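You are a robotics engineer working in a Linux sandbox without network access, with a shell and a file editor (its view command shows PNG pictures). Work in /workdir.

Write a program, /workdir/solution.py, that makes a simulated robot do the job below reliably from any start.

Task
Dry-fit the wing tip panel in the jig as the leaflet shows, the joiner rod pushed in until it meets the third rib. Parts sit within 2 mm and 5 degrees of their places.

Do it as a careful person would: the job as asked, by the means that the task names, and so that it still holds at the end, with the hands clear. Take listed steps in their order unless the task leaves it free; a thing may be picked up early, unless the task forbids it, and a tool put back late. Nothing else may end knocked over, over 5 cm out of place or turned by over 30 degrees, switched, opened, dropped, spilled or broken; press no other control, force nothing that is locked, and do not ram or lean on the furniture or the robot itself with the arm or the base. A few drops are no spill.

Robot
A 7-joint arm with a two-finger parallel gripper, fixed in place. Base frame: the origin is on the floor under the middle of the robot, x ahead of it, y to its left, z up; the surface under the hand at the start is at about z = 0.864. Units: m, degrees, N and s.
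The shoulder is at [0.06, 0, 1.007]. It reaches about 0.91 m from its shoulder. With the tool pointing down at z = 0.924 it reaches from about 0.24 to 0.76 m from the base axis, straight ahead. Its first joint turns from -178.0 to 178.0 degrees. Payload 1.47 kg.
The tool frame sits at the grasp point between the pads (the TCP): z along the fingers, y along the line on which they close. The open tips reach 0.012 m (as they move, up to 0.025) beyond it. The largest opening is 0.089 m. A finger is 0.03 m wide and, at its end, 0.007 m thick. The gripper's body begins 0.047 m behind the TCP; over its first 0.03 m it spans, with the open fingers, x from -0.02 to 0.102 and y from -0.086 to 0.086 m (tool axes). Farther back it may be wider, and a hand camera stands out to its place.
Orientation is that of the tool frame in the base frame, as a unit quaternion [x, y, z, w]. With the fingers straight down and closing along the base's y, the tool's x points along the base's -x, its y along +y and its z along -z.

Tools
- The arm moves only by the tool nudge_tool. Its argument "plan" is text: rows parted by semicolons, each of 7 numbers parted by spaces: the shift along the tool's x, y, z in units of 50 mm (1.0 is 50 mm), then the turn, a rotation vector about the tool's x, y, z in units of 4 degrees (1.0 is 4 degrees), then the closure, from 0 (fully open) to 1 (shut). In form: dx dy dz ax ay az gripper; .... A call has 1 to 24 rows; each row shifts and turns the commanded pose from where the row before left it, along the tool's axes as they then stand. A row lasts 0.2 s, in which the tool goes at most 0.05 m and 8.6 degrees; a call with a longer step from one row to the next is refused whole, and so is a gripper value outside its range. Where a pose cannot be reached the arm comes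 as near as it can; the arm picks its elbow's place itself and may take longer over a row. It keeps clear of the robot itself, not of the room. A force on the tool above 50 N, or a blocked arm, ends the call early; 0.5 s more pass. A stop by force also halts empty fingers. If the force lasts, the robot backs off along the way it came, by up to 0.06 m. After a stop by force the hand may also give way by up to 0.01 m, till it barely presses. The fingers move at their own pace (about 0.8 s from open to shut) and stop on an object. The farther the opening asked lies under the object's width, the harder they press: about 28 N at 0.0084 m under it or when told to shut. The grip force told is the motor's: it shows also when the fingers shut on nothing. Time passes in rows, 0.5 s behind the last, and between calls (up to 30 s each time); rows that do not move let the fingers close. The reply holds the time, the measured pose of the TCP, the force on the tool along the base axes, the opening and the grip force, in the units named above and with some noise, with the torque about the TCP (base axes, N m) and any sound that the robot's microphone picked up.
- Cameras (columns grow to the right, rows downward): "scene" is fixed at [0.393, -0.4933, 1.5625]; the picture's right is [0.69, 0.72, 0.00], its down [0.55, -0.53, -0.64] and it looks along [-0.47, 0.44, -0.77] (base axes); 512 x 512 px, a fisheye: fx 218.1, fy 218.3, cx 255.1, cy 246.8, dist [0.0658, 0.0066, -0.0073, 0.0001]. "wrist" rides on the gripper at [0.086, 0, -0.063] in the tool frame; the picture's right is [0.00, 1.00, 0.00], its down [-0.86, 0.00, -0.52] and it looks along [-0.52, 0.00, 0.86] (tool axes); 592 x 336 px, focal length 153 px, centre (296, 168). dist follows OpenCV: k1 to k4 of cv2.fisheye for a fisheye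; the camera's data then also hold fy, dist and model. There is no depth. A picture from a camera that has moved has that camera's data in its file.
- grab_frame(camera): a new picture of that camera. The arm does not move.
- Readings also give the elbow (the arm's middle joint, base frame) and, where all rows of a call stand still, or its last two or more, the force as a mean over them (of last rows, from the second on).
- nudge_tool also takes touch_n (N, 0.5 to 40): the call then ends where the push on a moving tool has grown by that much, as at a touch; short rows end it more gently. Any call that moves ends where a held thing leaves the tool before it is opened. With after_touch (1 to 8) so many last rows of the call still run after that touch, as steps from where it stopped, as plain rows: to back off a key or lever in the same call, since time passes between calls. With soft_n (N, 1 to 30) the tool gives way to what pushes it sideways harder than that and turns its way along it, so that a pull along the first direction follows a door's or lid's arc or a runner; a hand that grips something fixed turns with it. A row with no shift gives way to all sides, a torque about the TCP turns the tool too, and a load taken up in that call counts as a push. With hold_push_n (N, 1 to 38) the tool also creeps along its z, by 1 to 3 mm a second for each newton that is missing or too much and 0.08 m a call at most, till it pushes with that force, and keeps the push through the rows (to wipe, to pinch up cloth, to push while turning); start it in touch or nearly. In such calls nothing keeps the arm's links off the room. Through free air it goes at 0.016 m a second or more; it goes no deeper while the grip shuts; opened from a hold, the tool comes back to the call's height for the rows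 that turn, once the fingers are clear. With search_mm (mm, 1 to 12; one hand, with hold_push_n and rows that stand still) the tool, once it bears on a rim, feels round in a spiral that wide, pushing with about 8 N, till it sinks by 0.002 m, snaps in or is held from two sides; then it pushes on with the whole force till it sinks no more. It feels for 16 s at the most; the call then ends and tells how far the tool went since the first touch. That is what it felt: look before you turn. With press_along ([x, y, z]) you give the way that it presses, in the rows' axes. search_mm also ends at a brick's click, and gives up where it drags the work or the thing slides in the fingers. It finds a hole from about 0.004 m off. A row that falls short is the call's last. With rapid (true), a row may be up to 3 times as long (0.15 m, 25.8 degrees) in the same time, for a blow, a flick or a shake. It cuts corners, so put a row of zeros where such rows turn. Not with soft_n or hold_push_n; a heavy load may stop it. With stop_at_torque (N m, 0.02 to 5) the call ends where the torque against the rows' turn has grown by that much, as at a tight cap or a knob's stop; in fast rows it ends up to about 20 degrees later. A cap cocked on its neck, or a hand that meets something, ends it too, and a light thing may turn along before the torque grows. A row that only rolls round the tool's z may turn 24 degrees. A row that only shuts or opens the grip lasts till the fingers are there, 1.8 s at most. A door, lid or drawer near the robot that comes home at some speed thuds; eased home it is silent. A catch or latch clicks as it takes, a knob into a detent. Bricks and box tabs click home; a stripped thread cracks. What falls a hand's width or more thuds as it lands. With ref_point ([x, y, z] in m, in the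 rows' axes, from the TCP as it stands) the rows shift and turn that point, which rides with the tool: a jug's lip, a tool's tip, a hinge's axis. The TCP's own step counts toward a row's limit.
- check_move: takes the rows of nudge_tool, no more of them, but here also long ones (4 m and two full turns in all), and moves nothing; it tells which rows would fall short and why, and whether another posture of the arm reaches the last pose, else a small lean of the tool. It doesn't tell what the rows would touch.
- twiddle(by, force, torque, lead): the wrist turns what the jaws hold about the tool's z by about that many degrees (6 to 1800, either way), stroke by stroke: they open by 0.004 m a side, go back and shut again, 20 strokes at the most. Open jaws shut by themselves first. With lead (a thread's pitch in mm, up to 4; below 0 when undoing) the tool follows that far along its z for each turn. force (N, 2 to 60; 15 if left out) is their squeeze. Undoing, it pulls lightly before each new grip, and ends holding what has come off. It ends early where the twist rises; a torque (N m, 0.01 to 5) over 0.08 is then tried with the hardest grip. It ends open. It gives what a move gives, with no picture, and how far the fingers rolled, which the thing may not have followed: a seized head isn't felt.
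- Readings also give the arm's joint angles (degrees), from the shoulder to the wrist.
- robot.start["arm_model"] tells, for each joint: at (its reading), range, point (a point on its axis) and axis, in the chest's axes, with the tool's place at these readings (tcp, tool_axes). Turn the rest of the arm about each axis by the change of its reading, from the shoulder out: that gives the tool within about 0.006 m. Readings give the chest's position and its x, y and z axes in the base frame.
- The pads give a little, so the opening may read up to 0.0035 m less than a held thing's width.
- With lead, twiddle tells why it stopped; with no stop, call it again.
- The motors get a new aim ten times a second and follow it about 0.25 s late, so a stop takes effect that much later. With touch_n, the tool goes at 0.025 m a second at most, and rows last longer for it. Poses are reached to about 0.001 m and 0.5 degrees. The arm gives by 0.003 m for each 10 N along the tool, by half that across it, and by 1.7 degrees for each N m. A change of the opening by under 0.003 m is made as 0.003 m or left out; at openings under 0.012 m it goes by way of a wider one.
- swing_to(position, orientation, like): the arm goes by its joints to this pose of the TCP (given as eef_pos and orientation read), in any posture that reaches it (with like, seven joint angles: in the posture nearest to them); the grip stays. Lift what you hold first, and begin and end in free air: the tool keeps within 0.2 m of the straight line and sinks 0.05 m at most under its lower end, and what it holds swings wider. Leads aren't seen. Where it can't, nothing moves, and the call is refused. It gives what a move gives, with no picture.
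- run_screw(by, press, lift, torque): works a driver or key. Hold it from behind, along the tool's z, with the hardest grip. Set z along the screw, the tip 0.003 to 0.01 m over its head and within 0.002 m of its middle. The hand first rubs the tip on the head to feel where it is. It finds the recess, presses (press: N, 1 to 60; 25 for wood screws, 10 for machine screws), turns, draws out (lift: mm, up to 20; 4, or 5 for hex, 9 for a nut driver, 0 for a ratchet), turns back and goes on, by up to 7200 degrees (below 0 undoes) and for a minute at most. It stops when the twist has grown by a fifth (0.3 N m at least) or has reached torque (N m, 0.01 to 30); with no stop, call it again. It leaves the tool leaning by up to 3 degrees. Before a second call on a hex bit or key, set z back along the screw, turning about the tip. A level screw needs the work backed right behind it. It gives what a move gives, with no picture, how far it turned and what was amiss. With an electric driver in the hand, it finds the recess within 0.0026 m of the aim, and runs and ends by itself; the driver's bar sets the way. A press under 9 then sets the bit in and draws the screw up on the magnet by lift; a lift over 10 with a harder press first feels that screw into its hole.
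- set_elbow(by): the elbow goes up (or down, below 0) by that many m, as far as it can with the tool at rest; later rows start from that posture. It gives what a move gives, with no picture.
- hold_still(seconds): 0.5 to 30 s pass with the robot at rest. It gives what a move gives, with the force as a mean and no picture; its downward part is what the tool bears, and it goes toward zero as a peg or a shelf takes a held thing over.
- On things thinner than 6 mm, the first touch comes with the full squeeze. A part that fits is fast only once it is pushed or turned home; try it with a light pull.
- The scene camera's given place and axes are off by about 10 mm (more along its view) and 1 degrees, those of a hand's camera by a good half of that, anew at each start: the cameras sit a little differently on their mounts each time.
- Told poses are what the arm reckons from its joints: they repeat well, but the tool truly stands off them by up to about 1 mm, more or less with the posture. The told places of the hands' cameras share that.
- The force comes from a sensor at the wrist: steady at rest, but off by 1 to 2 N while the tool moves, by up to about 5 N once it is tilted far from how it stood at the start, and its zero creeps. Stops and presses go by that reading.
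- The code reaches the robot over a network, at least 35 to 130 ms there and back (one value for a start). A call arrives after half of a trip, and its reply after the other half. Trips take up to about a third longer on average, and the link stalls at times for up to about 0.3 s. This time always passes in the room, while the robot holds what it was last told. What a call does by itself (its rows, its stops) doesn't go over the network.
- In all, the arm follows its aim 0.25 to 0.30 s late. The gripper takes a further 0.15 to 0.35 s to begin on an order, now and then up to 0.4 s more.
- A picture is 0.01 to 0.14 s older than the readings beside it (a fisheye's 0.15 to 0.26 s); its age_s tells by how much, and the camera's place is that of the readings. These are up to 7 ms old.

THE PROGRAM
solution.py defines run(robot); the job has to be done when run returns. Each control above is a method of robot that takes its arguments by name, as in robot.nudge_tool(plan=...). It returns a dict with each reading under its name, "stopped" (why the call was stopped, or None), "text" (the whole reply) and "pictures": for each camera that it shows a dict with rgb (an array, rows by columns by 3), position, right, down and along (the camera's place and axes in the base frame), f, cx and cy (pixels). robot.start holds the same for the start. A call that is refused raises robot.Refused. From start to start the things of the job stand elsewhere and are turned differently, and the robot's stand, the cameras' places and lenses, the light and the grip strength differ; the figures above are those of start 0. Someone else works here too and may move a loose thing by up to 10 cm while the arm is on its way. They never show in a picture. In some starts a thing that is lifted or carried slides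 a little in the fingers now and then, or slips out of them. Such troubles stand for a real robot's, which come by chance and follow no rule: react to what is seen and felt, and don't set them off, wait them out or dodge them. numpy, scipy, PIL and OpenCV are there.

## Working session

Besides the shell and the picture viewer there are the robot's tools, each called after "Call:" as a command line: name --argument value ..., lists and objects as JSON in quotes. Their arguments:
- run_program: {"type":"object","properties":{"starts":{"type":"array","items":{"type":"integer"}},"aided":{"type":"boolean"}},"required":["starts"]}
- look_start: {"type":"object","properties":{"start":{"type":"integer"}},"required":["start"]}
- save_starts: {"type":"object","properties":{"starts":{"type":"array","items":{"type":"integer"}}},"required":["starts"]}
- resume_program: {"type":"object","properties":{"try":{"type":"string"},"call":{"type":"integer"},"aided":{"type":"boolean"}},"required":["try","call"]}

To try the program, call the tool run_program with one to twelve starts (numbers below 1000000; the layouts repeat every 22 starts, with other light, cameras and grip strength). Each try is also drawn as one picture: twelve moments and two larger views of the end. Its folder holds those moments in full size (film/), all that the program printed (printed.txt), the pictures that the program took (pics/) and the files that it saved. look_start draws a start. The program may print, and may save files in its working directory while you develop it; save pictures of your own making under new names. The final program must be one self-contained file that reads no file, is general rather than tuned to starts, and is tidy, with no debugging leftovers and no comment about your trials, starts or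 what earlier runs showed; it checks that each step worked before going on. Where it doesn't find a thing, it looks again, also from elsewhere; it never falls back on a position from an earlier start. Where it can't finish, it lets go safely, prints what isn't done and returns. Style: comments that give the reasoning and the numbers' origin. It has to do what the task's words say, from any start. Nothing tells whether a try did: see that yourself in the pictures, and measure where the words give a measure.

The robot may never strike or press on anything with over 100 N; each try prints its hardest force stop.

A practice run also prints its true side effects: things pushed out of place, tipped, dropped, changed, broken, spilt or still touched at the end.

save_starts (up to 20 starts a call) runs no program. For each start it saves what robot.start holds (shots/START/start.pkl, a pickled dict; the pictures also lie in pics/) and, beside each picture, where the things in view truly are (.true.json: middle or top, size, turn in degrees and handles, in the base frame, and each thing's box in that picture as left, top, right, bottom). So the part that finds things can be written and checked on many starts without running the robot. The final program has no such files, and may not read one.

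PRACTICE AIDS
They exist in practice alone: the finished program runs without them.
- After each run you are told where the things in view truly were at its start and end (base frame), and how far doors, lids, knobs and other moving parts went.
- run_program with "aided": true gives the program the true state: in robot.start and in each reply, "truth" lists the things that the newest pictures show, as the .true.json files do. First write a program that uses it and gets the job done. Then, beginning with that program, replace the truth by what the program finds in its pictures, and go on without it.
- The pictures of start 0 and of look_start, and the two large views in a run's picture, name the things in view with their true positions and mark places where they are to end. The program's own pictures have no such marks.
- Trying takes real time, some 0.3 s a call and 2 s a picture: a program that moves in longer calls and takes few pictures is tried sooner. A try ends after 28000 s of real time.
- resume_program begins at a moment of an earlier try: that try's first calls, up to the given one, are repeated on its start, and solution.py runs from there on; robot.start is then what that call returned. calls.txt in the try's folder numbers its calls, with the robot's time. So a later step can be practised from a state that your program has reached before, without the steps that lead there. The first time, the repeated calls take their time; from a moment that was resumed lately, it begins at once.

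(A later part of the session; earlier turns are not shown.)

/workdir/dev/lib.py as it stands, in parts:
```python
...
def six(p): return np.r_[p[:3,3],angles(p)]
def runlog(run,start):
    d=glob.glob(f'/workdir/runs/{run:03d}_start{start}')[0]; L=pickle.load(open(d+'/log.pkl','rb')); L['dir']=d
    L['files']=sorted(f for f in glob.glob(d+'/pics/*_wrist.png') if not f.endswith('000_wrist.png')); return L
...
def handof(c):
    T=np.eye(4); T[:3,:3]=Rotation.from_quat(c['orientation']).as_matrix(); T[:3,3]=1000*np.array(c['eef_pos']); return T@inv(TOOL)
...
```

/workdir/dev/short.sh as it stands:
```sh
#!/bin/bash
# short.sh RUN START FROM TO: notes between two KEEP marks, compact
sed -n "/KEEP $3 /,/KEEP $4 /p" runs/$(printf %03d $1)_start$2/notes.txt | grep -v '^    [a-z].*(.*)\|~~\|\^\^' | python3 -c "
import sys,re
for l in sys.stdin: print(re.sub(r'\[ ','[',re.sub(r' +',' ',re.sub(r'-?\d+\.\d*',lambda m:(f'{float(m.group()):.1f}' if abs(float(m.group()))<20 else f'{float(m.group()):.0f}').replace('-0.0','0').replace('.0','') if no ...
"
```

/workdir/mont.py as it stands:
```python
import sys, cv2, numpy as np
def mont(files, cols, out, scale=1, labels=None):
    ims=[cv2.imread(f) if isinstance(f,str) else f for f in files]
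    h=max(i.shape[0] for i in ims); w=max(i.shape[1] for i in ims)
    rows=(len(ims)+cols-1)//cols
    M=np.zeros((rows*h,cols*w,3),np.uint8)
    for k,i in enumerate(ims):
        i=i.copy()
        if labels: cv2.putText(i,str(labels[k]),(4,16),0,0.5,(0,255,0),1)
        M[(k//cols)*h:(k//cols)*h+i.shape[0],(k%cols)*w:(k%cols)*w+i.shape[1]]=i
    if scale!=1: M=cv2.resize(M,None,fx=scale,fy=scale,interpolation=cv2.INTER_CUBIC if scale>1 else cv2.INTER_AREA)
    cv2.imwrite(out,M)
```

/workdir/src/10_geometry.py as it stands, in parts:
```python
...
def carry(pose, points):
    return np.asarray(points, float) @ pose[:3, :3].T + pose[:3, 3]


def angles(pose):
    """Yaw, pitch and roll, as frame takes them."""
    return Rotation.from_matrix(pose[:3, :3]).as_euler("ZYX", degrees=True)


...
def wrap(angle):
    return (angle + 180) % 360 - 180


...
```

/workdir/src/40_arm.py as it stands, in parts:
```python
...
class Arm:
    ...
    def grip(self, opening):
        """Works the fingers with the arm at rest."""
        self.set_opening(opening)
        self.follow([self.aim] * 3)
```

View /workdir/v/a.png

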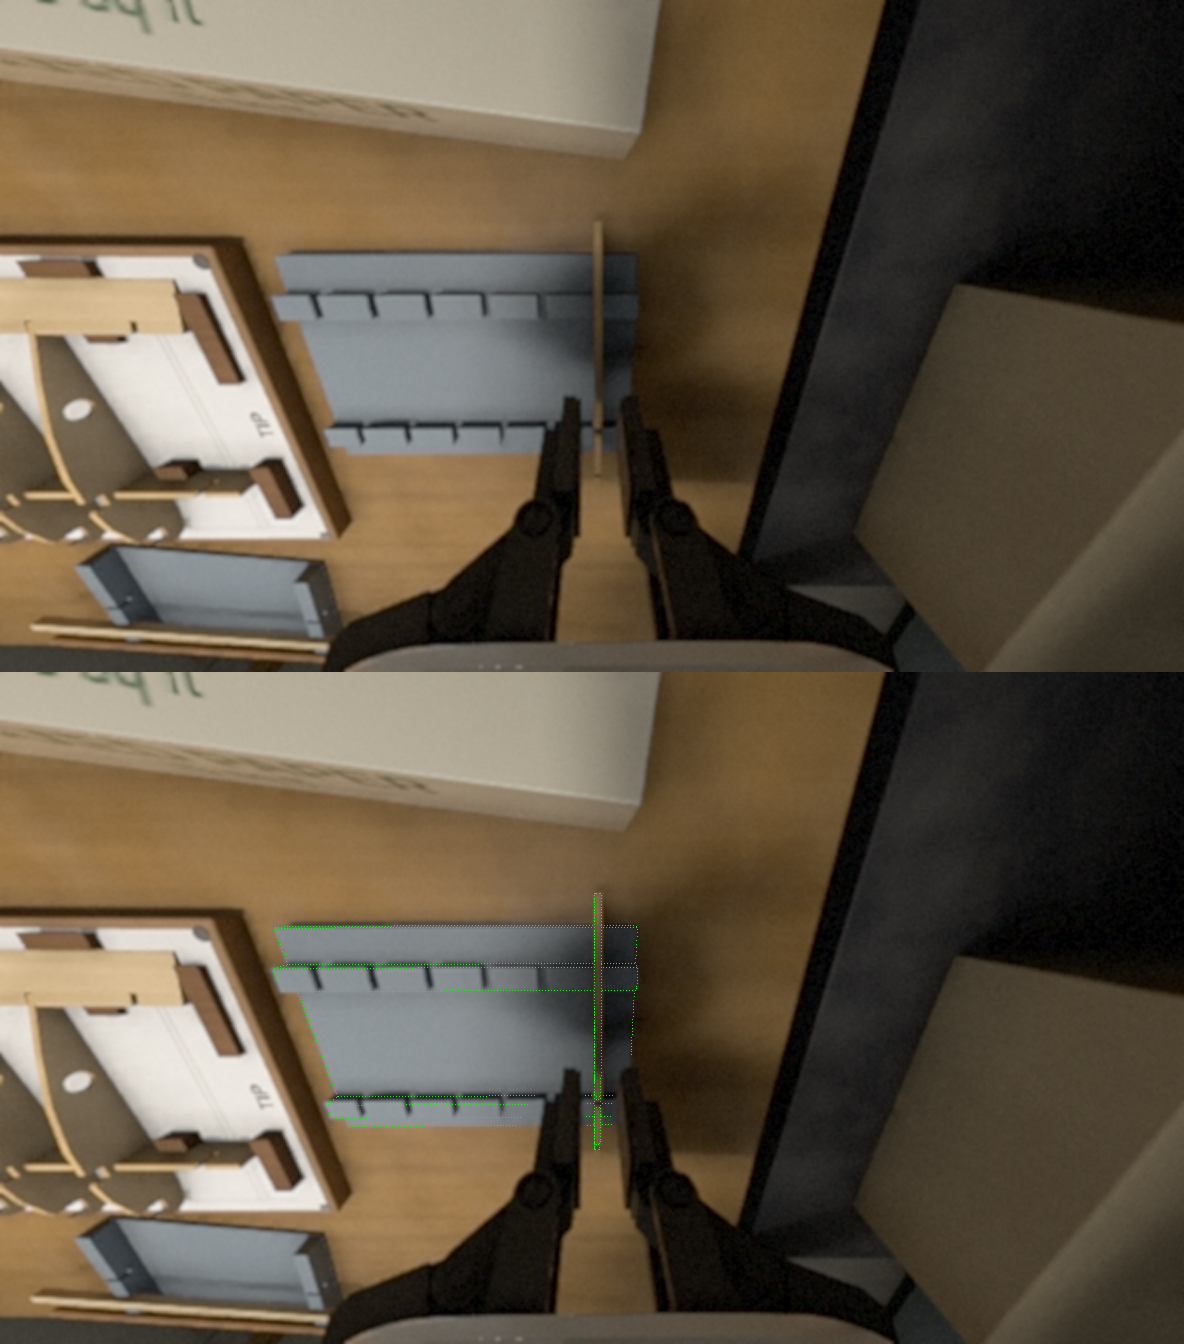

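```bash
cd /workdir && dev/short.sh 35 56 rib6 block | cut -c1-120 | head -90
```

```text
KEEP rib6 t 800
 flips 0.9
tip block stand [-0.3 1.5 -2.2 -0.2 0 -0.1] 1
 part [0 0 -0.1 0 0 0] 1
 grip 19.6 [0 0.2 0.3] [0.4 -0.7 0.7 0 -0.3 0.1 ]
 down True 1.3 [0.5 0.3 1.3 -0.2 0.1 0.2] [0.2 0 0.4 ]
 flips 0.9
tip block stand [-0.1 0 -1.3 0 0 -0.1] 1
 part [0 0 -0.1 0 0.2 0] 1
 grip 19.6 [-0.3 0 -0.2] [-0.4 0.5 0 0 0.1 0.1 ]
 in hand [0 0.1 -0.4 0.1 0.6 -0.1 ] 0.9 19.6 jig [0 0.1 -1.4 -0.1 0 0]
 down True 4.1 [-0.8 0.4 4.1 -0.1 0.1 -0.1 ] [-0.4 0.1 0 ]
 press (145, -28, 27)
 down True -3 [-0.1 0.5 -3 0 -0.1 -0.3] [-0.1 0.1 0.4 ]
 press (145, 45, 11.7)
 down False -3 [0 0.1 -3 0.1 -0.1 -0.3] [-0.1 0.8 1.3 ]
 heights [-3 -3]
 look over [137 -13.5 13.5 90 0 0 ] t 898 search 8
 seek [137 -13.5 13.5 90 0 0 ] 0.22
 seek [136 -14.3 12.6 90 -0.7 0] 0.24
 seek [136 -14.3 12.6 90 -0.7 0] 0.24
 look over [314 -132 4.9 162 0 0 ] t 904 search 9
 seek [136 -14.3 12.6 90 -0.7 0] 0.24
 seek [136 -14.3 12.6 90 -0.7 0] 0.24
 seek [136 -14.3 12.6 90 -0.7 0] 0.24
 look over [137 -13.5 13.5 -90 0 0 ] t 939 search 10
 seek [136 -14.3 12.6 90 -0.7 0] 0.24
 seek [136 -14.3 12.6 90 -0.7 0] 0.24
 seek [136 -14.3 12.6 90 -0.7 0] 0.24
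 look over [47 -13.5 13.5 90 0 0 ] t 974 search 11
 seek [132 -14.2 13.7 90 1 0 ] 0.29
 seek [132 -14.2 13.7 90 1 0 ] 0.29
 seek [132 -14.2 13.7 90 1 0 ] 0.29
 look over [132 -14.2 13.7 90 0 0 ] t 1007 search 12
 seek [132 -14.2 13.7 90 1 0 ] 0.29
 seek [132 -14.2 13.7 90 1 0 ] 0.29
 seek [132 -14.2 13.7 90 1 0 ] 0.29
 look over [227 -13.5 13.5 90 0 0 ] t 1043 search 13
 seek [136 -13.8 11.8 90 0.1 0] 0.29
 seek [156 -12.5 11.2 90 -0.4 0] 0.32
 seek [156 -12.5 11.2 90 -0.4 0] 0.32
 look over [156 -12.5 11.2 90 0 0 ] t 1077 search 14
 seek [156 -12.5 11.2 90 -0.4 0] 0.32
 seek [156 -12.5 11.2 90 -0.4 0] 0.32
 seek [156 -12.5 11.2 90 -0.4 0] 0.32
 look over [137 -13.5 13.5 180 0 0 ] t 1110 search 15
 seek [156 -12.5 11.2 90 -0.4 0] 0.32
 seek [156 -12.5 11.2 90 -0.4 0] 0.32
 seek [156 -12.5 11.2 90 -0.4 0] 0.32
 look over [137 -13.5 13.5 0 0 0 ] t 1143 search 16
 seek [156 -12.5 11.2 90 -0.4 0] 0.32
 seek [156 -12.5 11.2 90 -0.4 0] 0.32
 seek [156 -12.5 11.2 90 -0.4 0] 0.32
 flips 0.6
tip block stand [-19.1 8.1 -3 -1.2 0.3 0 ] 0.94
 part [-1.4 0 -0.1 0 0.1 0.2] 0.95
 grip 22 [-1.2 1 3.4] [0 1 1 0.2 -0.3 0]
 flips 0.8
tip block stand [-1 -0.9 0.3 -0.1 0 -0.2] 0.99
 part [0.1 0 0 0 0.4 0] 0.99
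 look over [136 -14.3 11.6 90 0 0 ] t 1233 search 17
 seek [136 -14.3 11.6 90 0 0 ] 0.22
 seek [136 -14.3 11.6 90 0 0 ] 0.22
 seek [136 -14.3 11.6 90 0 0 ] 0.22
 look over [136 -14.2 11.3 90 0 0 ] t 1237 search 18
 seek [136 -14.3 11.6 90 0 0 ] 0.22
 seek [136 -14.3 11.6 90 0 0 ] 0.22
 seek [136 -14.3 11.6 90 0 0 ] 0.22
 look over [136 -14.3 11.6 -90 0 0 ] t 1270 search 19
 seek [136 -14.3 11.6 90 0 0 ] 0.22
 seek [136 -14.3 11.6 90 0 0 ] 0.22
 seek [136 -14.3 11.6 90 0 0 ] 0.22
 look over [46 -14.2 11.6 90 0 0 ] t 1303 search 20
 seek [136 -14.3 11.6 90 0 0 ] 0.22
 seek [136 -14.3 11.6 90 0 0 ] 0.22
 seek [120 -11.3 24 95 -3.8 -0.2] 0.22
 look over [120 -11.3 24 95 0 0 ] t 1336 search 21
 seek [120 -11.3 24 95 -3.8 -0.2] 0.22
 seek [120 -11.3 24 95 -3.8 -0.2] 0.22
 seek [120 -11.3 24 95 -3.8 -0.2] 0.22
 look over [226 -14.4 11.6 90 0 0 ] t 1368 search 22
 seek [156 -16.9 12.3 90 -0.8 0 ] 0.32
 seek [156 -16.9 12.3 90 -0.8 0 ] 0.32
 seek [156 -16.9 12.3 90 -0.8 0 ] 0.32
 look over [156 -16.9 12.3 90 0 0 ] t 1397 search 23
 seek [156 -16.9 12.3 90 -0.8 0 ] 0.32
 seek [156 -16.9 12.3 90 -0.8 0 ] 0.32
 seek [156 -16.9 12.3 90 -0.8 0 ] 0.32
 look over [136 -14.3 11.6 180 0 0 ] t 1427 search 24
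 seek [156 -16.9 12.3 90 -0.8 0 ] 0.32
```

```bash
cd /workdir && grep -n "GAVE\|KEEP\|DROPPED" runs/035_start5[2369]/notes.txt | awk -F: '{printf "%s ", $3; if ($3 ~ /survey/) printf "\n[%s] ", $1}' | sed 's/KEEP//g; s/ t [0-9.]*//g'
```

```text
 survey 
[runs/035_start52/notes.txt]  spar  edge  rib1  rib2  rib3     GAVE UP     GAVE UP  rib4  rib5  rib6  block  nose  cap  survey 
[runs/035_start53/notes.txt]  spar  edge  rib1  rib2  rib3  rib4  rib5     GAVE UP     GAVE UP     GAVE UP  rib6  block  nose  cap  rod  survey 
[runs/035_start56/notes.txt]  spar DROPPED the trailing edge slipped out of the fingers  edge  rib1  rib2     GAVE UP     GAVE UP  rib3  rib4 DROPPED the rib 4 of the holder slipped out of the fingers  rib5  rib6  survey 
[runs/035_start59/notes.txt]  spar  edge  rib1  rib2  rib3  rib4  rib5     GAVE UP     GAVE UP  rib6  block  nose  cap 
```

```bash
cd /workdir && python3 - <<'E'
exec(open('/workdir/dev/lib.py').read())
import re
for n in range(50,62):
    t=open(f'/workdir/runs/035_start{n}/notes.txt').read(); L=runlog(35,n)
    H=[np.array(x.split(),float) for x in re.findall(r'heights \[(.*)\]',t)]
    jz=[float(x.split()[2]) for x in re.findall(r'jig \[(.*)\]',t)[5:]]
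    print(n,round(L['jig'][2,3],1),'jig dz',np.round(np.median(jz),1),'|',' '.join('/'.join(f'{v:.1f}' for v in h) for h in H))
E
```

```text
50 880.5 jig dz 0.0 | -0.0/-0.0 -1.3/-1.0 -1.6/-1.3 -1.5/-1.2 -1.1/-1.1 -1.2/-1.1 -0.7/-0.7 -0.6/-0.7
51 879.1 jig dz 0.1 | -0.3/0.1 -1.3/-0.8 -1.4/-0.9 -1.1/-0.6 1.0/1.0 1.3/0.8 1.0/0.9 1.0/0.8 -1.0/-1.1 -0.3/-0.7 -0.1/-0.0 -0.2
52 879.8 jig dz -0.1 | 0.1/0.1 -1.0/-1.0 -0.6/-1.1 -1.2/-0.8 -1.3/-1.1 -1.3/-0.9 -1.0/-1.0 -0.9/-0.6 -0.9/-1.1 -0.5/-0.1 1.5/0.1
53 880.9 jig dz 0.0 | -0.2/-0.2 -0.7/-0.8 -0.7/-0.9 -0.8/-1.0 -1.1/-1.0 -1.1/-1.1 -0.8/-1.1 -1.1/-1.0 -1.1/-0.9 -1.1/-1.3 -0.4/-0.0 0.0
54 880.1 jig dz -0.0 | -0.2/-0.2 -1.4/-1.0 -1.4/-1.2 -0.9/-1.0 -1.1/-1.1 -1.1/-1.1 -1.0/-1.0 -1.1/-1.2 -1.2/-1.1 -0.7/-0.6 -0.1/-0.1 0.2
55 880.4 jig dz 0.0 | -0.2/-0.0 -1.2/-1.1 -1.3/-1.3 -1.3/-1.2 -1.2/-1.2 -1.2/-1.0 -1.4/-1.1 -1.0/-1.1 -1.1/-1.1 -0.7/-0.8 -0.4/-0.2 -0.1
56 880.9 jig dz -0.1 | -0.6/-0.5 -1.0/-1.2 -1.2/-1.0 -1.1/-1.3 -1.3/-1.4 -1.3/-1.3 -1.1/-1.4 -1.3/-1.4 -3.0/-3.0
57 880.4 jig dz -0.1 | -0.2/-0.4 -1.1/-1.1 -1.3/-1.4 -1.2/-1.3 -1.5/-1.5 -1.4/-1.5 -1.3/-1.4 -1.1/-1.5 -1.7/-1.3 -0.6/-1.4 -0.6/-1.0 0.1
58 880.7 jig dz 0.1 | -0.1/-0.2 -0.6/-1.1 -0.5/-0.9 -1.3/-1.2 -0.8/-1.1 -1.1/-1.2 -1.3/-1.2 -1.0/-1.3 -1.2/-0.9 -0.5/-0.8 -0.3/-0.5 -0.1
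59 879.9 jig dz -0.2 | 0.2/0.2 -1.0/-0.7 -1.0/-0.9 -1.0/-0.8 -0.7/-0.8 -1.3/-0.8 -0.7/-0.7 -0.5/-0.8 -0.7/-0.9 -0.4/-0.3 -0.0/-0.1
60 880.1 jig dz 0.3 | -0.0/-0.0 -0.8/-0.8 -0.8/-0.9 -0.9/-0.8 -0.6/-0.9 -0.6/-0.7 -0.7/-0.6 -0.6/-0.7 -0.6/-0.7 0.4/-0.4 -0.0/0.3 -0.1
61 879.5 jig dz -0.1 | -0.4/-0.1 -1.6/-1.4 -1.3/-1.6 -1.8/-1.4 -1.3/-1.3 -1.3/-1.4 -1.5/-1.3
```

```bash
cd /workdir && dev/short.sh 35 52 rib3 rib4 | cut -c1-120; dev/short.sh 35 59 rib5 rib6 | cut -c1-120 | head -34
```

```text
KEEP rib3 t 316
rib 3 of the holder stand [0.2 -0.1 -0.2 0 -0.1 0.2] 0.72
 part [2.5 -0.1 -0.1 0.2 0 -0.3] 0.76
 grip 3.2 [0.3 -0.5 -0.4] [0 -0.2 0.3 -0.3 0.1 -0.3]
 in hand [0.6 -0.2 -0.1 -0.4 0 0.2 ] 0.8 3.2 jig [-0.1 -0.1 0 0 0 0]
 slot [-0.7 0.1 -0.1] 0.7 notch [0.5 -0.2 -0.3] 0.87
 down True 16.2 [0.2 0.8 16.2 2.4 -0.2 0] [0.8 -0.1 -0.5 ]
 sweep [0 2 0 0 0 0] False [2.8 -0.9 -0.2 ]
 down True 11.8 [0.3 0.1 11.8 2.4 -0.2 0] [0.8 0 -0.4 ]
 sweep [2 0 0 0 0 0] False [1.8 -0.3 -0.3 ]
 down True 7.9 [0.3 0.6 7.9 2.4 -0.2 0] [1.6 -0.1 -0.1 ]
 sweep [0 3 0 0 0 0] True [1.4 -0.4 2.9 ]
 down True 7.9 [0.3 -2 7.9 2.3 -0.2 0] [1.1 -0.8 0.9 ]
 sweep [3 0 0 0 0 0] True [1 0 0.3 ]
 down True 7.9 [0.3 -1.3 7.9 2.4 -0.2 0] [0.9 -0.7 0.3 ]
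 GAVE UP
 in hand [0.7 -0.1 -0.1 -0.4 0 0.2] 0.9 3.2 jig [0.2 -0.1 -0.3 0.1 0 0]
 slot [-0.7 0.4 -0.3] 0.8 notch [0.5 -0.3 -0.5] 0.83
 down True 17.1 [-1.1 0.2 17.1 2.6 0.1 0.1 ] [0.8 -0.2 0.3 ]
 sweep [0 2 0 0 0 0] False [2.3 -0.3 -0.5 ]
 down True 7.8 [0.3 0.2 7.8 2.6 0.1 0.1 ] [1.1 -0.4 0.1 ]
 sweep [2 0 0 0 0 0] False [1.2 -0.2 2.8]
 down True 7.8 [0.4 -0.2 7.8 2.6 0.1 0.1 ] [0.5 -0.1 0.8 ]
 sweep [0 3 0 0 0 0] False [2.1 -2 3.1 ]
 down True 7.8 [0.3 -0.9 7.8 2.3 -0.1 0.2 ] [1.1 -1.1 1.5 ]
 sweep [3 0 0 0 0 0] True [1.4 -0.8 2.5 ]
 down True 7.7 [0.5 -0.1 7.7 2.3 -0.2 0] [0.8 0.3 0.4 ]
 GAVE UP
 down True 6.6 [0.2 0.4 6.6 -0.1 0.1 0.2] [-0.1 -0.4 -0.2 ]
 sweep [0 1.5 0 0 0 0 ] False [-0.1 -1 0 ]
 down True -0.3 [-0.3 0.2 -0.3 -0.1 0 0.2] [-0.3 -0.9 0.3 ]
rib 3 of the holder stand [-0.4 -0.2 -0.1 0.1 -0.3 0.2] 0.67
 part [-3.8 0.2 0 -0.1 0.1 0] 0.59
 grip 3.2 [0.3 -0.8 0.2] [-0.1 0.3 0.2 0 0.2 -0.2]
 in hand [-0.5 -0.2 0 -0.4 0 0.3] 0.8 3.2 jig [-0.1 -0.1 0.1 0.1 0 0]
 slot [-0.3 0.1 -0.2] 0.8 notch [0.4 -0.1 -0.2] 0.87
 down True 7.3 [-0.7 0.1 7.3 2.5 0.1 0.2] [0.9 -0.2 0.3 ]
 sweep [0 2 0 0 0 0] False [1.4 -0.5 -0.1 ]
 down True 2.8 [-0.2 -0.1 2.8 2.6 0.2 0.2] [1.3 -0.1 0.6 ]
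 down True 5.9 [0.3 -0.7 2.9 1.8 0 0.2] [0.9 0.2 0 ]
 sweep [0 0 0 0 0 1.5] False [0.5 -0.3 0 ]
 down True -1.9 [-0.1 -0.6 -0.6 -0.8 -0.1 0.1] [1 0 0.2 ]
 press (25, 45, 11.7)
 down True -1.3 [-0.4 0.2 -1.3 0.1 0.2 0.1 ] [1.1 -0.3 1.2 ]
 press (25, -28, 27)
 down True -0.9 [-0.1 0.6 -0.9 0.1 0.2 0.1 ] [0.6 -0.3 1.1 ]
 heights [-1.3 -0.9]
KEEP rib4 t 451
KEEP rib5 t 411
rib 6 of the holder stand [-0.1 0 -0.8 0 0 0.1] 0.77
 part [0 -0.1 0.1 0.1 0 -0.2] 0.92
 grip 3.1 [0.4 -0.3 -0.7] [0.2 -0.2 0.1 -0.1 -0.1 -0.1]
 in hand [-0.4 0.1 0 0 0 0.1 ] 0.9 3.1 jig [-0.3 0 -0.1 0.1 0 0 ]
 slot [0.3 0.5 -0.2] 0.9 notch [-0.2 0.1 -0.2 ] 0.84
 down True 9 [-0.6 0.2 9 2.5 0.1 0] [0.2 -0.3 -0.4 ]
 sweep [0 2 0 0 0 0] True [0.1 -1.6 0.2 ]
 down True 9.3 [-0.3 0.6 9.3 2.6 0.2 0] [0 -1 0.1 ]
 sweep [2 0 0 0 0 0] False [-0.6 -2.8 1.9 ]
 down True 9 [-0.3 0.5 9 2.5 0.1 0] [0 -1 -0.1 ]
 sweep [0 3 0 0 0 0] True [0.5 -1.4 1 ]
 down True 9.2 [0.1 0.7 9.2 2.2 0 0 ] [0.6 -0.7 -0.5 ]
 sweep [3 0 0 0 0 0] False [0.3 -2.9 2.5 ]
 down True 8.8 [-1 0.2 8.8 2.3 -0.1 0.1] [-0.4 -1.6 0.1 ]
 GAVE UP
 in hand [0 -0.1 -0.1 -0.3 0.1 0.1 ] 0.8 3.1 jig [-0.2 0.1 -0.3 0.1 0 0 ]
 slot [0.6 0.6 -0.3] 0.9 notch [-0.1 0.2 -0.3] 0.86
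 down True 11.4 [0.1 -0.2 11.4 2.2 0.1 -0.1] [0.1 -0.8 -0.6 ]
 sweep [0 2 0 0 0 0] True [0.3 -0.7 -0.7 ]
 down True 10.3 [-0.3 -0.2 10.3 2.7 0.1 -0.1] [0.5 -0.9 -1 ]
 sweep [2 0 0 0 0 0] False [0.3 -2.8 -0.6 ]
 down True 6.3 [-0.9 -0.2 6.2 2.7 0.1 0] [1.2 -0.9 -0.6 ]
 sweep [0 3 0 0 0 0] True [-0.1 -1.6 1.1 ]
 down True 5.9 [-0.6 -0.2 5.9 2.8 0.2 0] [0.3 -0.4 0 ]
 sweep [3 0 0 0 0 0] True [0.2 -1.6 1.4 ]
 down True 5.8 [-0.6 -0.2 5.8 2.8 0 -0.2] [0.2 0.1 0 ]
 GAVE UP
 down True 3.9 [-0.5 0.3 3.9 0.1 0.1 0.2 ] [0.4 -0.7 0 ]
 sweep [0 1.5 0 0 0 0 ] False [0.3 -0.7 2 ]
 down True 3.9 [0 -0.2 3.9 0.1 0.1 0.2 ] [0.4 -0.5 0.1 ]
 sweep [0 0 0 0 0 1] False [0.7 0.2 2.3 ]
 down True 3.6 [-0.7 0 3.6 0.1 0.1 -0.2] [-0.1 -0.5 0.2 ]
 sweep [0 2.5 0 0 0 0 ] False [-0.6 -1.1 2 ]
```

```bash
cd /workdir && cat > dev/rib.py <<'E'
# rib.py RUN START t0 t1: hand, nearest rib and spar per call
exec(open('/workdir/dev/lib.py').read())
L=runlog(int(sys.argv[1]),int(sys.argv[2])); J=L['jig']; yaw=angles(J)[0]; t0,t1=map(float,sys.argv[3:5]); last=None
def f(t): return ' '.join(f'{x:.1f}' for x in carry(inv(J),1000*np.array(t['centre'])))+f" y{(wrap(t['yaw']-yaw)+90)%180-90:.0f} t{t['tilt']}"
for c in L['calls']:
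    if not t0<=c['t']<=t1: continue
    T=c['truth'] or []; h=handof(c)
    ribs=sorted([t for t in T if ' rib' in t['name']],key=lambda t:norm(1000*np.array(t['centre'])-h[:3,3]))[:1]
    oth=[t for t in T if 'main spar' in t['name']]
    print(c['t'],' '.join(f'{x:.1f}' for x in six(inv(J)@h)[:5]),'F',' '.join(f'{x:.1f}' for x in J[:3,:3].T@c['contact_force']),'S' if c['stopped'] else '','|',*[f(t)+' |' for t in ribs+oth])
E
python3 dev/rib.py 35 52 333 362; echo;  python3 dev/rib.py 35 52 415 436
```

```text
334.3 24.3 -10.2 32.8 89.7 -10.0 F 0.5 -0.1 -0.4  | 24.2 -12.6 41.2 y0 t0 | -0.5 -35.9 9.2 y0 t0 |
335.4 24.8 -10.3 31.6 89.2 -12.3 F 0.8 -0.5 -0.3  | 24.9 -13.3 40.2 y-1 t2 | -0.5 -35.9 9.2 y0 t0 |
337.1 24.4 -10.2 23.5 89.2 -12.3 F 0.8 -0.1 -0.5 S | 24.2 -12.6 31.2 y-1 t2 | -0.5 -34.5 10.2 y0 t2 |
338.0 24.6 -10.5 22.4 89.2 -12.3 F 2.6 -0.1 0.0  | 24.2 -12.6 30.2 y-1 t2 | -1.2 -35.2 9.2 y0 t2 |
340.2 24.6 -11.2 22.2 89.3 -12.3 F 2.8 -0.9 -0.2  | 24.2 -14.0 30.2 y0 t2 | -1.2 -35.2 9.2 y0 t0 |
341.5 24.4 -11.0 19.1 89.2 -12.3 F 0.8 0.0 -0.4 S | 24.2 -14.0 27.2 y-1 t2 | -1.2 -35.2 11.2 y0 t1 |
342.4 24.7 -11.0 18.0 89.2 -12.3 F 0.9 -0.2 -0.2  | 24.2 -14.0 26.2 y-1 t2 | -1.2 -35.2 10.2 y0 t0 |
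344.6 24.6 -10.5 17.8 89.2 -12.3 F 1.8 -0.4 -0.3  | 24.2 -12.6 26.2 y-1 t2 | -1.2 -35.2 9.2 y0 t0 |
346.0 24.5 -10.5 15.2 89.2 -12.3 F 1.6 -0.1 -0.1 S | 24.2 -14.0 23.2 y-1 t2 | -1.2 -35.2 9.2 y0 t0 |
346.9 24.5 -10.3 15.2 89.2 -12.3 F 1.3 0.6 1.4  | 24.2 -12.6 23.2 y-1 t2 | -1.2 -35.2 9.2 y0 t0 |
349.5 24.4 -12.6 15.2 89.2 -12.2 F 1.4 -0.4 2.9 S | 24.2 -15.4 23.2 y-1 t2 | -1.2 -35.2 9.2 y0 t0 |
350.6 24.4 -13.0 15.2 89.2 -12.2 F 1.1 -0.8 0.9 S | 24.2 -15.4 23.2 y-1 t2 | -1.2 -35.2 9.2 y0 t2 |
351.5 24.4 -12.1 15.2 89.2 -12.2 F 1.7 -1.4 1.6  | 24.2 -15.4 23.2 y-1 t2 | -0.5 -34.5 9.2 y0 t0 |
353.4 24.5 -12.2 15.2 89.2 -12.3 F 1.0 0.0 0.3 S | 24.2 -15.4 23.2 y-1 t2 | -1.2 -35.2 9.2 y0 t1 |
354.5 24.5 -12.3 15.2 89.2 -12.3 F 0.8 -0.7 0.3 S | 24.2 -15.4 23.2 y-1 t2 | -0.5 -34.5 9.2 y0 t0 |
355.7 24.2 -12.4 40.0 89.2 -12.3 F 0.9 -0.2 -0.5  | 24.2 -15.4 48.2 y-1 t2 | -0.5 -34.5 9.2 y0 t0 |
356.6 24.1 -12.4 39.7 89.2 -12.3 F 0.6 -0.4 -0.5  | 23.5 -14.7 48.2 y-1 t2 | -0.5 -34.5 9.2 y0 t0 |
357.5 24.7 -13.0 58.7 89.1 -12.4 F 0.7 -0.1 -0.7  | 24.2 -15.4 67.2 y-1 t2 | -0.5 -34.5 9.2 y0 t0 |
358.5 25.0 -10.9 58.8 89.6 -9.9 F 0.7 0.0 -0.1  | 24.9 -13.3 67.2 y0 t1 | -0.5 -34.5 9.2 y0 t0 |
360.2 24.7 -10.9 32.6 89.6 -9.9 F 1.0 -0.7 -0.4  | 24.9 -13.3 41.2 y0 t1 | -0.5 -34.5 9.2 y0 t0 |
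361.3 25.4 -10.9 31.8 89.1 -12.2 F 0.6 -0.3 -0.4  | 24.9 -13.3 40.2 y-1 t2 | -0.5 -34.5 9.2 y0 t0 |

415.6 26.3 -9.1 31.7 89.2 -12.3 F 1.4 0.1 -0.1  | 25.7 -9.7 39.2 y0 t2 | -0.5 -34.5 9.2 y0 t0 |
417.8 23.8 -10.0 14.7 89.4 -12.3 F 0.9 -0.2 0.3 S | 23.5 -10.4 23.2 y0 t3 | -0.5 -34.5 9.2 y0 t0 |
418.7 24.8 -9.6 13.8 89.4 -12.3 F 0.6 -0.1 0.5  | 24.2 -9.7 22.2 y0 t3 | -0.5 -34.5 9.2 y0 t0 |
421.0 24.7 -10.3 14.0 89.4 -12.3 F 1.3 -0.5 -0.1  | 24.2 -11.1 22.2 y0 t2 | -1.2 -35.2 9.2 y0 t1 |
422.2 24.3 -10.1 10.2 89.4 -12.4 F 1.3 -0.1 0.6 S | 23.5 -10.4 18.2 y0 t3 | -1.2 -35.2 9.2 y0 t0 |
423.3 24.8 -10.6 9.9 89.5 -11.6 F 0.9 0.2 0.0 S | 24.2 -11.1 18.2 y0 t3 | -1.2 -35.2 9.2 y0 t2 |
424.2 24.8 -10.2 9.1 89.5 -11.0 F 0.6 0.0 -0.1  | 24.9 -10.4 17.2 y0 t2 | -0.5 -34.5 9.2 y0 t0 |
426.4 24.7 -10.0 9.4 89.0 -11.0 F 0.5 -0.4 0.0  | 24.9 -10.4 17.2 y-1 t2 | -0.5 -34.5 9.2 y0 t0 |
427.9 24.4 -10.3 5.3 89.4 -9.0 F 1.0 0.0 0.2 S | 23.5 -10.4 13.2 y0 t1 | -1.2 -35.2 9.2 y0 t0 |
429.5 24.3 -10.2 5.3 89.4 -9.0 F 0.6 -0.1 0.3  | 24.2 -9.7 13.2 y0 t0 | -1.2 -35.2 9.2 y0 t0 |
430.8 24.8 -9.3 30.7 89.3 -9.0 F 0.4 -0.3 0.3  | 24.2 -9.7 13.2 y0 t0 | -1.2 -35.2 9.2 y0 t0 |
431.7 24.6 -9.3 30.6 89.4 -9.0 F 0.4 -0.3 0.2  | 24.2 -9.7 13.2 y0 t0 | -1.2 -35.2 9.2 y0 t0 |
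432.5 25.4 -9.3 58.3 89.4 -9.0 F 0.7 -0.1 -0.2  | 24.2 -9.7 13.2 y0 t0 | -1.2 -35.2 9.2 y0 t0 |
435.6 24.4 52.3 59.5 -179.5 -0.1 F 0.3 -0.4 0.2  | 24.2 -9.7 13.2 y0 t0 | -1.2 -35.2 9.2 y0 t0 |
```

```bash
cd /workdir && python3 dev/rib.py 35 59 428 472 | awk 'NR%2==1'; dev/short.sh 35 53 rib5 rib6 | grep -v sweep | cut -c1-100;  dev/short.sh 35 56 rib2 rib3 | grep -v sweep| cut -c1-100 | head -24
```

```text
428.3 124.4 -9.7 32.4 90.0 -10.0 F 0.1 -0.0 -0.4  | 125.0 -9.7 39.1 y-0 t0 | -0.2 -34.4 9.1 y-0 t0 |
431.5 124.4 -9.0 16.4 90.2 -12.6 F 0.2 -0.4 -0.4 S | 125.0 -9.7 23.1 y-0 t3 | -0.2 -34.4 9.1 y-0 t0 |
433.7 124.7 -8.7 16.5 90.1 -12.5 F 0.1 -1.6 0.2 S | 125.0 -9.7 23.1 y-0 t3 | -0.2 -34.4 9.1 y-0 t1 |
435.7 124.8 -8.6 16.8 90.1 -12.4 F -0.6 -2.3 1.6  | 125.0 -9.7 23.1 y-0 t3 | -0.2 -34.4 9.1 y-0 t1 |
439.0 124.6 -8.8 16.4 90.2 -12.6 F -0.0 -1.0 -0.1 S | 125.0 -9.7 23.1 y-0 t2 | 0.5 -35.1 9.1 y-0 t1 |
441.2 125.0 -8.3 16.6 90.2 -12.2 F 0.5 -1.3 1.0 S | 125.7 -9.0 23.1 y-0 t2 | 0.5 -35.1 9.1 y-0 t1 |
443.1 125.0 -8.4 16.5 90.2 -12.2 F 1.6 -1.8 1.4  | 125.7 -9.0 23.1 y-0 t2 | 0.5 -35.1 9.1 y-0 t1 |
446.4 123.9 -9.0 16.1 90.3 -12.4 F -0.4 -1.6 0.1 S | 124.3 -9.0 23.1 y-0 t2 | -0.2 -34.4 9.1 y-0 t1 |
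448.6 125.1 -8.4 40.7 90.3 -12.5 F 0.4 -0.0 -0.8  | 125.7 -9.0 47.1 y-0 t2 | 0.5 -35.1 9.1 y-0 t0 |
450.3 125.4 -9.2 58.4 89.7 -10.2 F 0.5 -0.2 -0.7  | 125.7 -9.0 65.1 y-0 t0 | 0.5 -35.1 9.1 y-0 t0 |
453.1 124.4 -9.5 31.7 90.1 -12.4 F 0.1 -0.3 -0.7  | 125.0 -9.7 35.1 y-0 t3 | 0.5 -35.1 9.1 y-0 t0 |
455.9 125.0 -9.2 17.8 90.1 -12.2 F 1.0 -2.1 -0.6  | 125.0 -9.7 21.1 y-0 t2 | 0.5 -35.1 9.1 y-0 t2 |
458.3 125.0 -9.4 17.8 90.1 -12.8 F 0.5 -0.9 -1.0 S | 125.0 -9.7 21.1 y-0 t3 | 0.5 -35.1 9.1 y-0 t1 |
461.5 124.5 -9.3 16.0 90.3 -12.6 F 0.4 -2.8 -0.6  | 125.0 -9.7 20.1 y-0 t3 | -0.9 -35.1 9.1 y-0 t0 |
463.6 124.5 -9.3 13.7 90.1 -12.8 F -0.8 -3.7 1.8  | 125.0 -9.7 17.1 y-0 t3 | -0.9 -35.1 9.1 y-0 t0 |
465.8 124.6 -9.3 13.5 90.2 -12.9 F 0.4 -0.4 0.0 S | 125.0 -9.7 17.1 y-0 t3 | -0.9 -35.1 9.1 y-0 t0 |
468.8 124.6 -9.4 13.3 90.1 -13.0 F 0.2 -1.6 1.4 S | 125.0 -9.7 17.1 y-0 t3 | -0.2 -34.4 9.1 y-0 t0 |
471.2 124.2 -9.1 38.3 90.2 -12.8 F 0.1 0.3 -0.9  | 124.3 -9.0 42.1 y-0 t3 | 0.5 -35.1 9.1 y-0 t0 |
KEEP rib5 t 381
rib 6 of the holder stand [-0.3 -0.3 -1.7 0 0.3 0] 0.78
 part [-1.5 0 0 0 -0.1 0] 0.91
 grip 3.1 [0.9 0 0.1] [0.3 0.1 0.2 0.2 0 -0.1]
 in hand [-0.9 0 0.4 0.2 0.2 0.3] 0.9 3.1 jig [-0.2 -0.3 -0.1 0.1 0 0 ]
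 slot [0.3 0.2 -0.2] 0.9 notch [0.4 0 -0.2 ] 0.93
 down True 6.7 [-0.2 0.3 6.7 2.2 0 0.1] [-0.1 0.3 0.9 ]
 down True 6.5 [-0.2 -0.3 6.5 2.3 -0.1 0.1] [0.1 0.4 1.4 ]
 down True 6.4 [0.9 0.3 6.4 2.2 -0.2 0.1] [-0.2 0.1 1.1 ]
 down True 6.5 [-0.1 -0.6 6.5 2.3 -0.1 0.2] [0.3 0 1.5 ]
 down True 6.6 [0 0.2 6.5 2.6 0 0.1] [-0.2 0.6 1 ]
 GAVE UP
 in hand [0.2 0 0.2 0 0 -0.1] 0.9 3.1 jig [0.2 -0.1 0 0.2 0 0]
 slot [0.7 0.3 -0.2] 0.9 notch [0.4 0 -0.2 ] 0.84
 down True 7 [0 0.1 7 2.1 -0.1 -0.2] [0.1 0.2 0.7 ]
 down True 6.9 [-0.2 -0.3 6.9 2.1 -0.1 -0.2] [0.3 0.4 1 ]
 down True 6.9 [0.2 0.1 6.9 2.1 -0.1 -0.2] [-0.6 0.4 0.8 ]
 down True 6.8 [-0.1 -0.8 6.8 2.1 -0.1 -0.2] [-0.1 -0.3 1.5 ]
 down True 6.9 [0 -0.1 6.9 2.1 -0.1 -0.2] [-0.1 0.2 1.2 ]
 GAVE UP
 down True -1.7 [0.6 -0.1 -1.7 0.2 0.1 -0.1] [0.4 -0.3 0.3 ]
rib 6 of the holder stand [-0.4 0.1 -2.2 -0.1 0.7 0.2] 0.77
 part [0.4 0 0 0 0 0] 0.93
 grip 3.1 [1 -0.1 0.2] [0.7 0.2 0.4 -0.2 -0.1 0]
 in hand [0.2 0 0.1 0.1 -0.1 0.2] 0.9 3.1 jig [0 -0.1 0 0.2 0 0 ]
 slot [1.1 0.3 -0.3] 0.9 notch [0.4 0 -0.2] 0.86
 down True 16.4 [-0.2 0.4 16.4 2.4 -0.1 0] [0.4 0.6 0.1 ]
 down True 7.8 [-0.3 0.4 7.8 2.4 -0.1 0] [-0.3 0.4 0.7 ]
 down True 7.8 [-0.3 -0.1 7.8 2.4 -0.1 0] [-0.7 0.3 1.9 ]
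 down True 7.8 [-0.3 -0.8 7.8 2.2 -0.1 0] [-0.5 0.1 1.6 ]
 down True 7.9 [-0.1 -0.2 7.9 2.2 -0.1 0] [-0.7 0.7 1.1 ]
 GAVE UP
 in hand [0.8 0 0 0.1 0 0.1] 0.9 3.1 jig [0 -0.1 0.1 0.1 0 0]
 slot [1.1 0.3 -0.2] 0.9 notch [0.3 0 -0.1] 0.85
 down True 16.7 [0.2 -0.4 16.7 2.5 -0.2 -0.1] [0 0.7 -0.1 ]
 down True 7.9 [-0.3 0.7 7.9 2.5 -0.2 -0.1] [-0.4 0.3 0.5 ]
 down True 7.9 [-0.3 0.3 7.9 2.5 0 -0.1] [-0.8 0.7 1.1 ]
 down True 5.6 [0.1 -1.5 5.6 2 0 -0.1] [-0.6 -1.6 0.5 ]
 down True 1.6 [-0.1 -1.3 1.6 2 -0.1 -0.2] [-1 -2 0.4 ]
 down True 4.7 [-0.1 -1.3 2.1 1.5 -0.1 -0.2] [-0.8 -0.5 0.5 ]
 press (125, 45, 11.7)
 down True -1.1 [0.6 0.5 -1.1 -0.3 0 0.1] [0.3 0.6 1.1 ]
 press (125, -28, 27)
 down True -1 [0 -0.1 -1 -0.3 0 0.1] [0.1 0.6 0.4 ]
 heights [-1.1 -1 ]
KEEP rib6 t 540
KEEP rib2 t 317
rib 1 of the holder stand [-0.3 -0.3 -0.3 0.4 -0.1 0.4 ] 0.88
 part [0.3 0 -0.1 0.1 0.1 -0.2] 0.96
 grip 3.1 [0.5 -0.1 0.2] [-0.1 0.3 -0.4 0.1 -0.1 0.1]
 in hand [0.3 0.3 -0.1 -0.1 0.1 0.3 ] 0.7 2.8 jig [0.5 0 -0.1 0.1 -0.1 0]
 slot [0.3 -0.2 -0.2] 0.9 notch [0.5 -0.4 -0.4] 0.87
 down True 18.4 [0.1 0.2 18.4 2.3 0.1 0.1] [-0.4 0.3 0.1 ]
 down True 17.8 [-0.2 -0.7 17.8 2.3 0.1 0.1] [-0.1 0.2 -0.2 ]
 down True 16.8 [-0.5 -0.3 16.8 2.3 0.1 0.1] [0.4 0.3 -0.2 ]
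 down True 16.4 [0 -0.5 16.4 2.7 0.1 0.1] [-0.5 1.2 -0.4]
 down True 15.9 [-1.2 -0.3 15.8 2.5 -0.1 0.1] [0 1.4 0.6 ]
 GAVE UP
 in hand [-0.7 0.6 -0.1 -0.3 0.1 -0.5] 0.8 2.8 jig [0.1 0 -0.4 0 -0.1 0]
 slot [-0.4 0.3 -0.3] 0.9 notch [0.4 -0.3 -0.6 ] 0.85
 down True 21 [0.1 -0.2 21 2.4 -0.1 -0.2] [-0.1 0.4 0 ]
 down True 19.9 [-0.2 -0.5 19.9 2.4 -0.1 -0.2] [-0.3 0.1 0 ]
 down True 19.2 [-0.1 -0.2 19.2 2.4 -0.1 -0.2] [-0.1 0 0 ]
 down True 17.3 [-0.3 0.1 17.3 2.4 -0.1 -0.2] [0.1 0.6 -0.2 ]
 down True 16.7 [-0.7 0.3 16.7 2.4 -0.1 -0.2] [0.1 0.1 -0.2 ]
 GAVE UP
 down True 17.6 [0.4 0.6 17.6 0 -0.3 0] [0.3 -0.1 0.3 ]
 down True 17.2 [0.5 -0.4 17.2 -0.1 -0.1 0] [0.4 -0.1 -0.2 ]
 down True 16.7 [0.3 0.6 16.7 -0.2 0 -0.2] [0.1 -0.4 0.8 ]
 down True 16.3 [-0.6 -0.6 16.3 -0.1 0 -0.1 ] [0 -0.1 1.2 ]
```

```bash
cd /workdir && python3 - <<'E'
import re,glob,numpy as np
for n in range(50,62):
    t=open(f'/workdir/runs/035_start{n}/notes.txt').read()
    m=re.findall(r'rib \d of the holder stand.*\n   part \[ *([-\d.]+).*\] ([\d.]+)\n   grip.*\n   in hand \[ *([-\d.]+)',t)
    print(n,' '.join(f'{float(a):.1f}/{float(c):.1f}' for a,b,c in m))
E
```

```text
50 -0.1/-0.1 -0.1/0.2 0.1/-0.8 0.1/-0.1 -0.1/0.3 -1.2/-0.9
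51 -0.2/0.4 -0.4/0.7 -0.1/0.3 0.1/0.5 0.1/0.1 -1.5/0.7
52 0.1/-0.0 -0.2/0.6 0.0/0.5 2.5/0.6 -3.8/-0.5 -0.2/0.2 0.3/0.8
53 0.1/-0.3 -0.3/-0.0 -0.2/0.2 -0.1/-0.1 -0.2/0.2 -1.5/-0.9 0.4/0.2
54 -0.2/0.2 -0.1/0.0 -0.2/0.3 -0.2/0.6 -0.0/0.0 -0.6/-0.5
55 -0.2/0.3 -0.2/0.1 -0.1/-0.3 -0.5/0.1 0.0/0.3 -0.6/0.3
56 -0.4/0.3 -0.5/0.4 0.3/0.3 0.9/-0.2 -0.1/0.4 -0.1/-0.1 -0.6/-0.2
57 -0.1/-0.4 -0.5/0.4 -0.0/-0.5 0.0/-0.0 -0.2/-0.2 0.1/-0.5
58 0.1/-0.1 -0.0/-0.1 0.3/-1.6 0.1/1.1 0.0/0.1 -0.2/-0.0
59 -0.0/-0.2 -0.0/0.3 -0.3/-0.3 -0.4/0.5 -0.1/-0.1 -0.0/-0.4 -0.1/0.3
60 -0.2/-0.2 -0.3/0.5 -0.3/-0.4 -0.1/-0.5 -0.2/-0.1 -0.0/-1.1
61 -0.1/0.0 0.0/0.5 -0.3/-0.5 0.1/0.5 -0.2/-0.3
```

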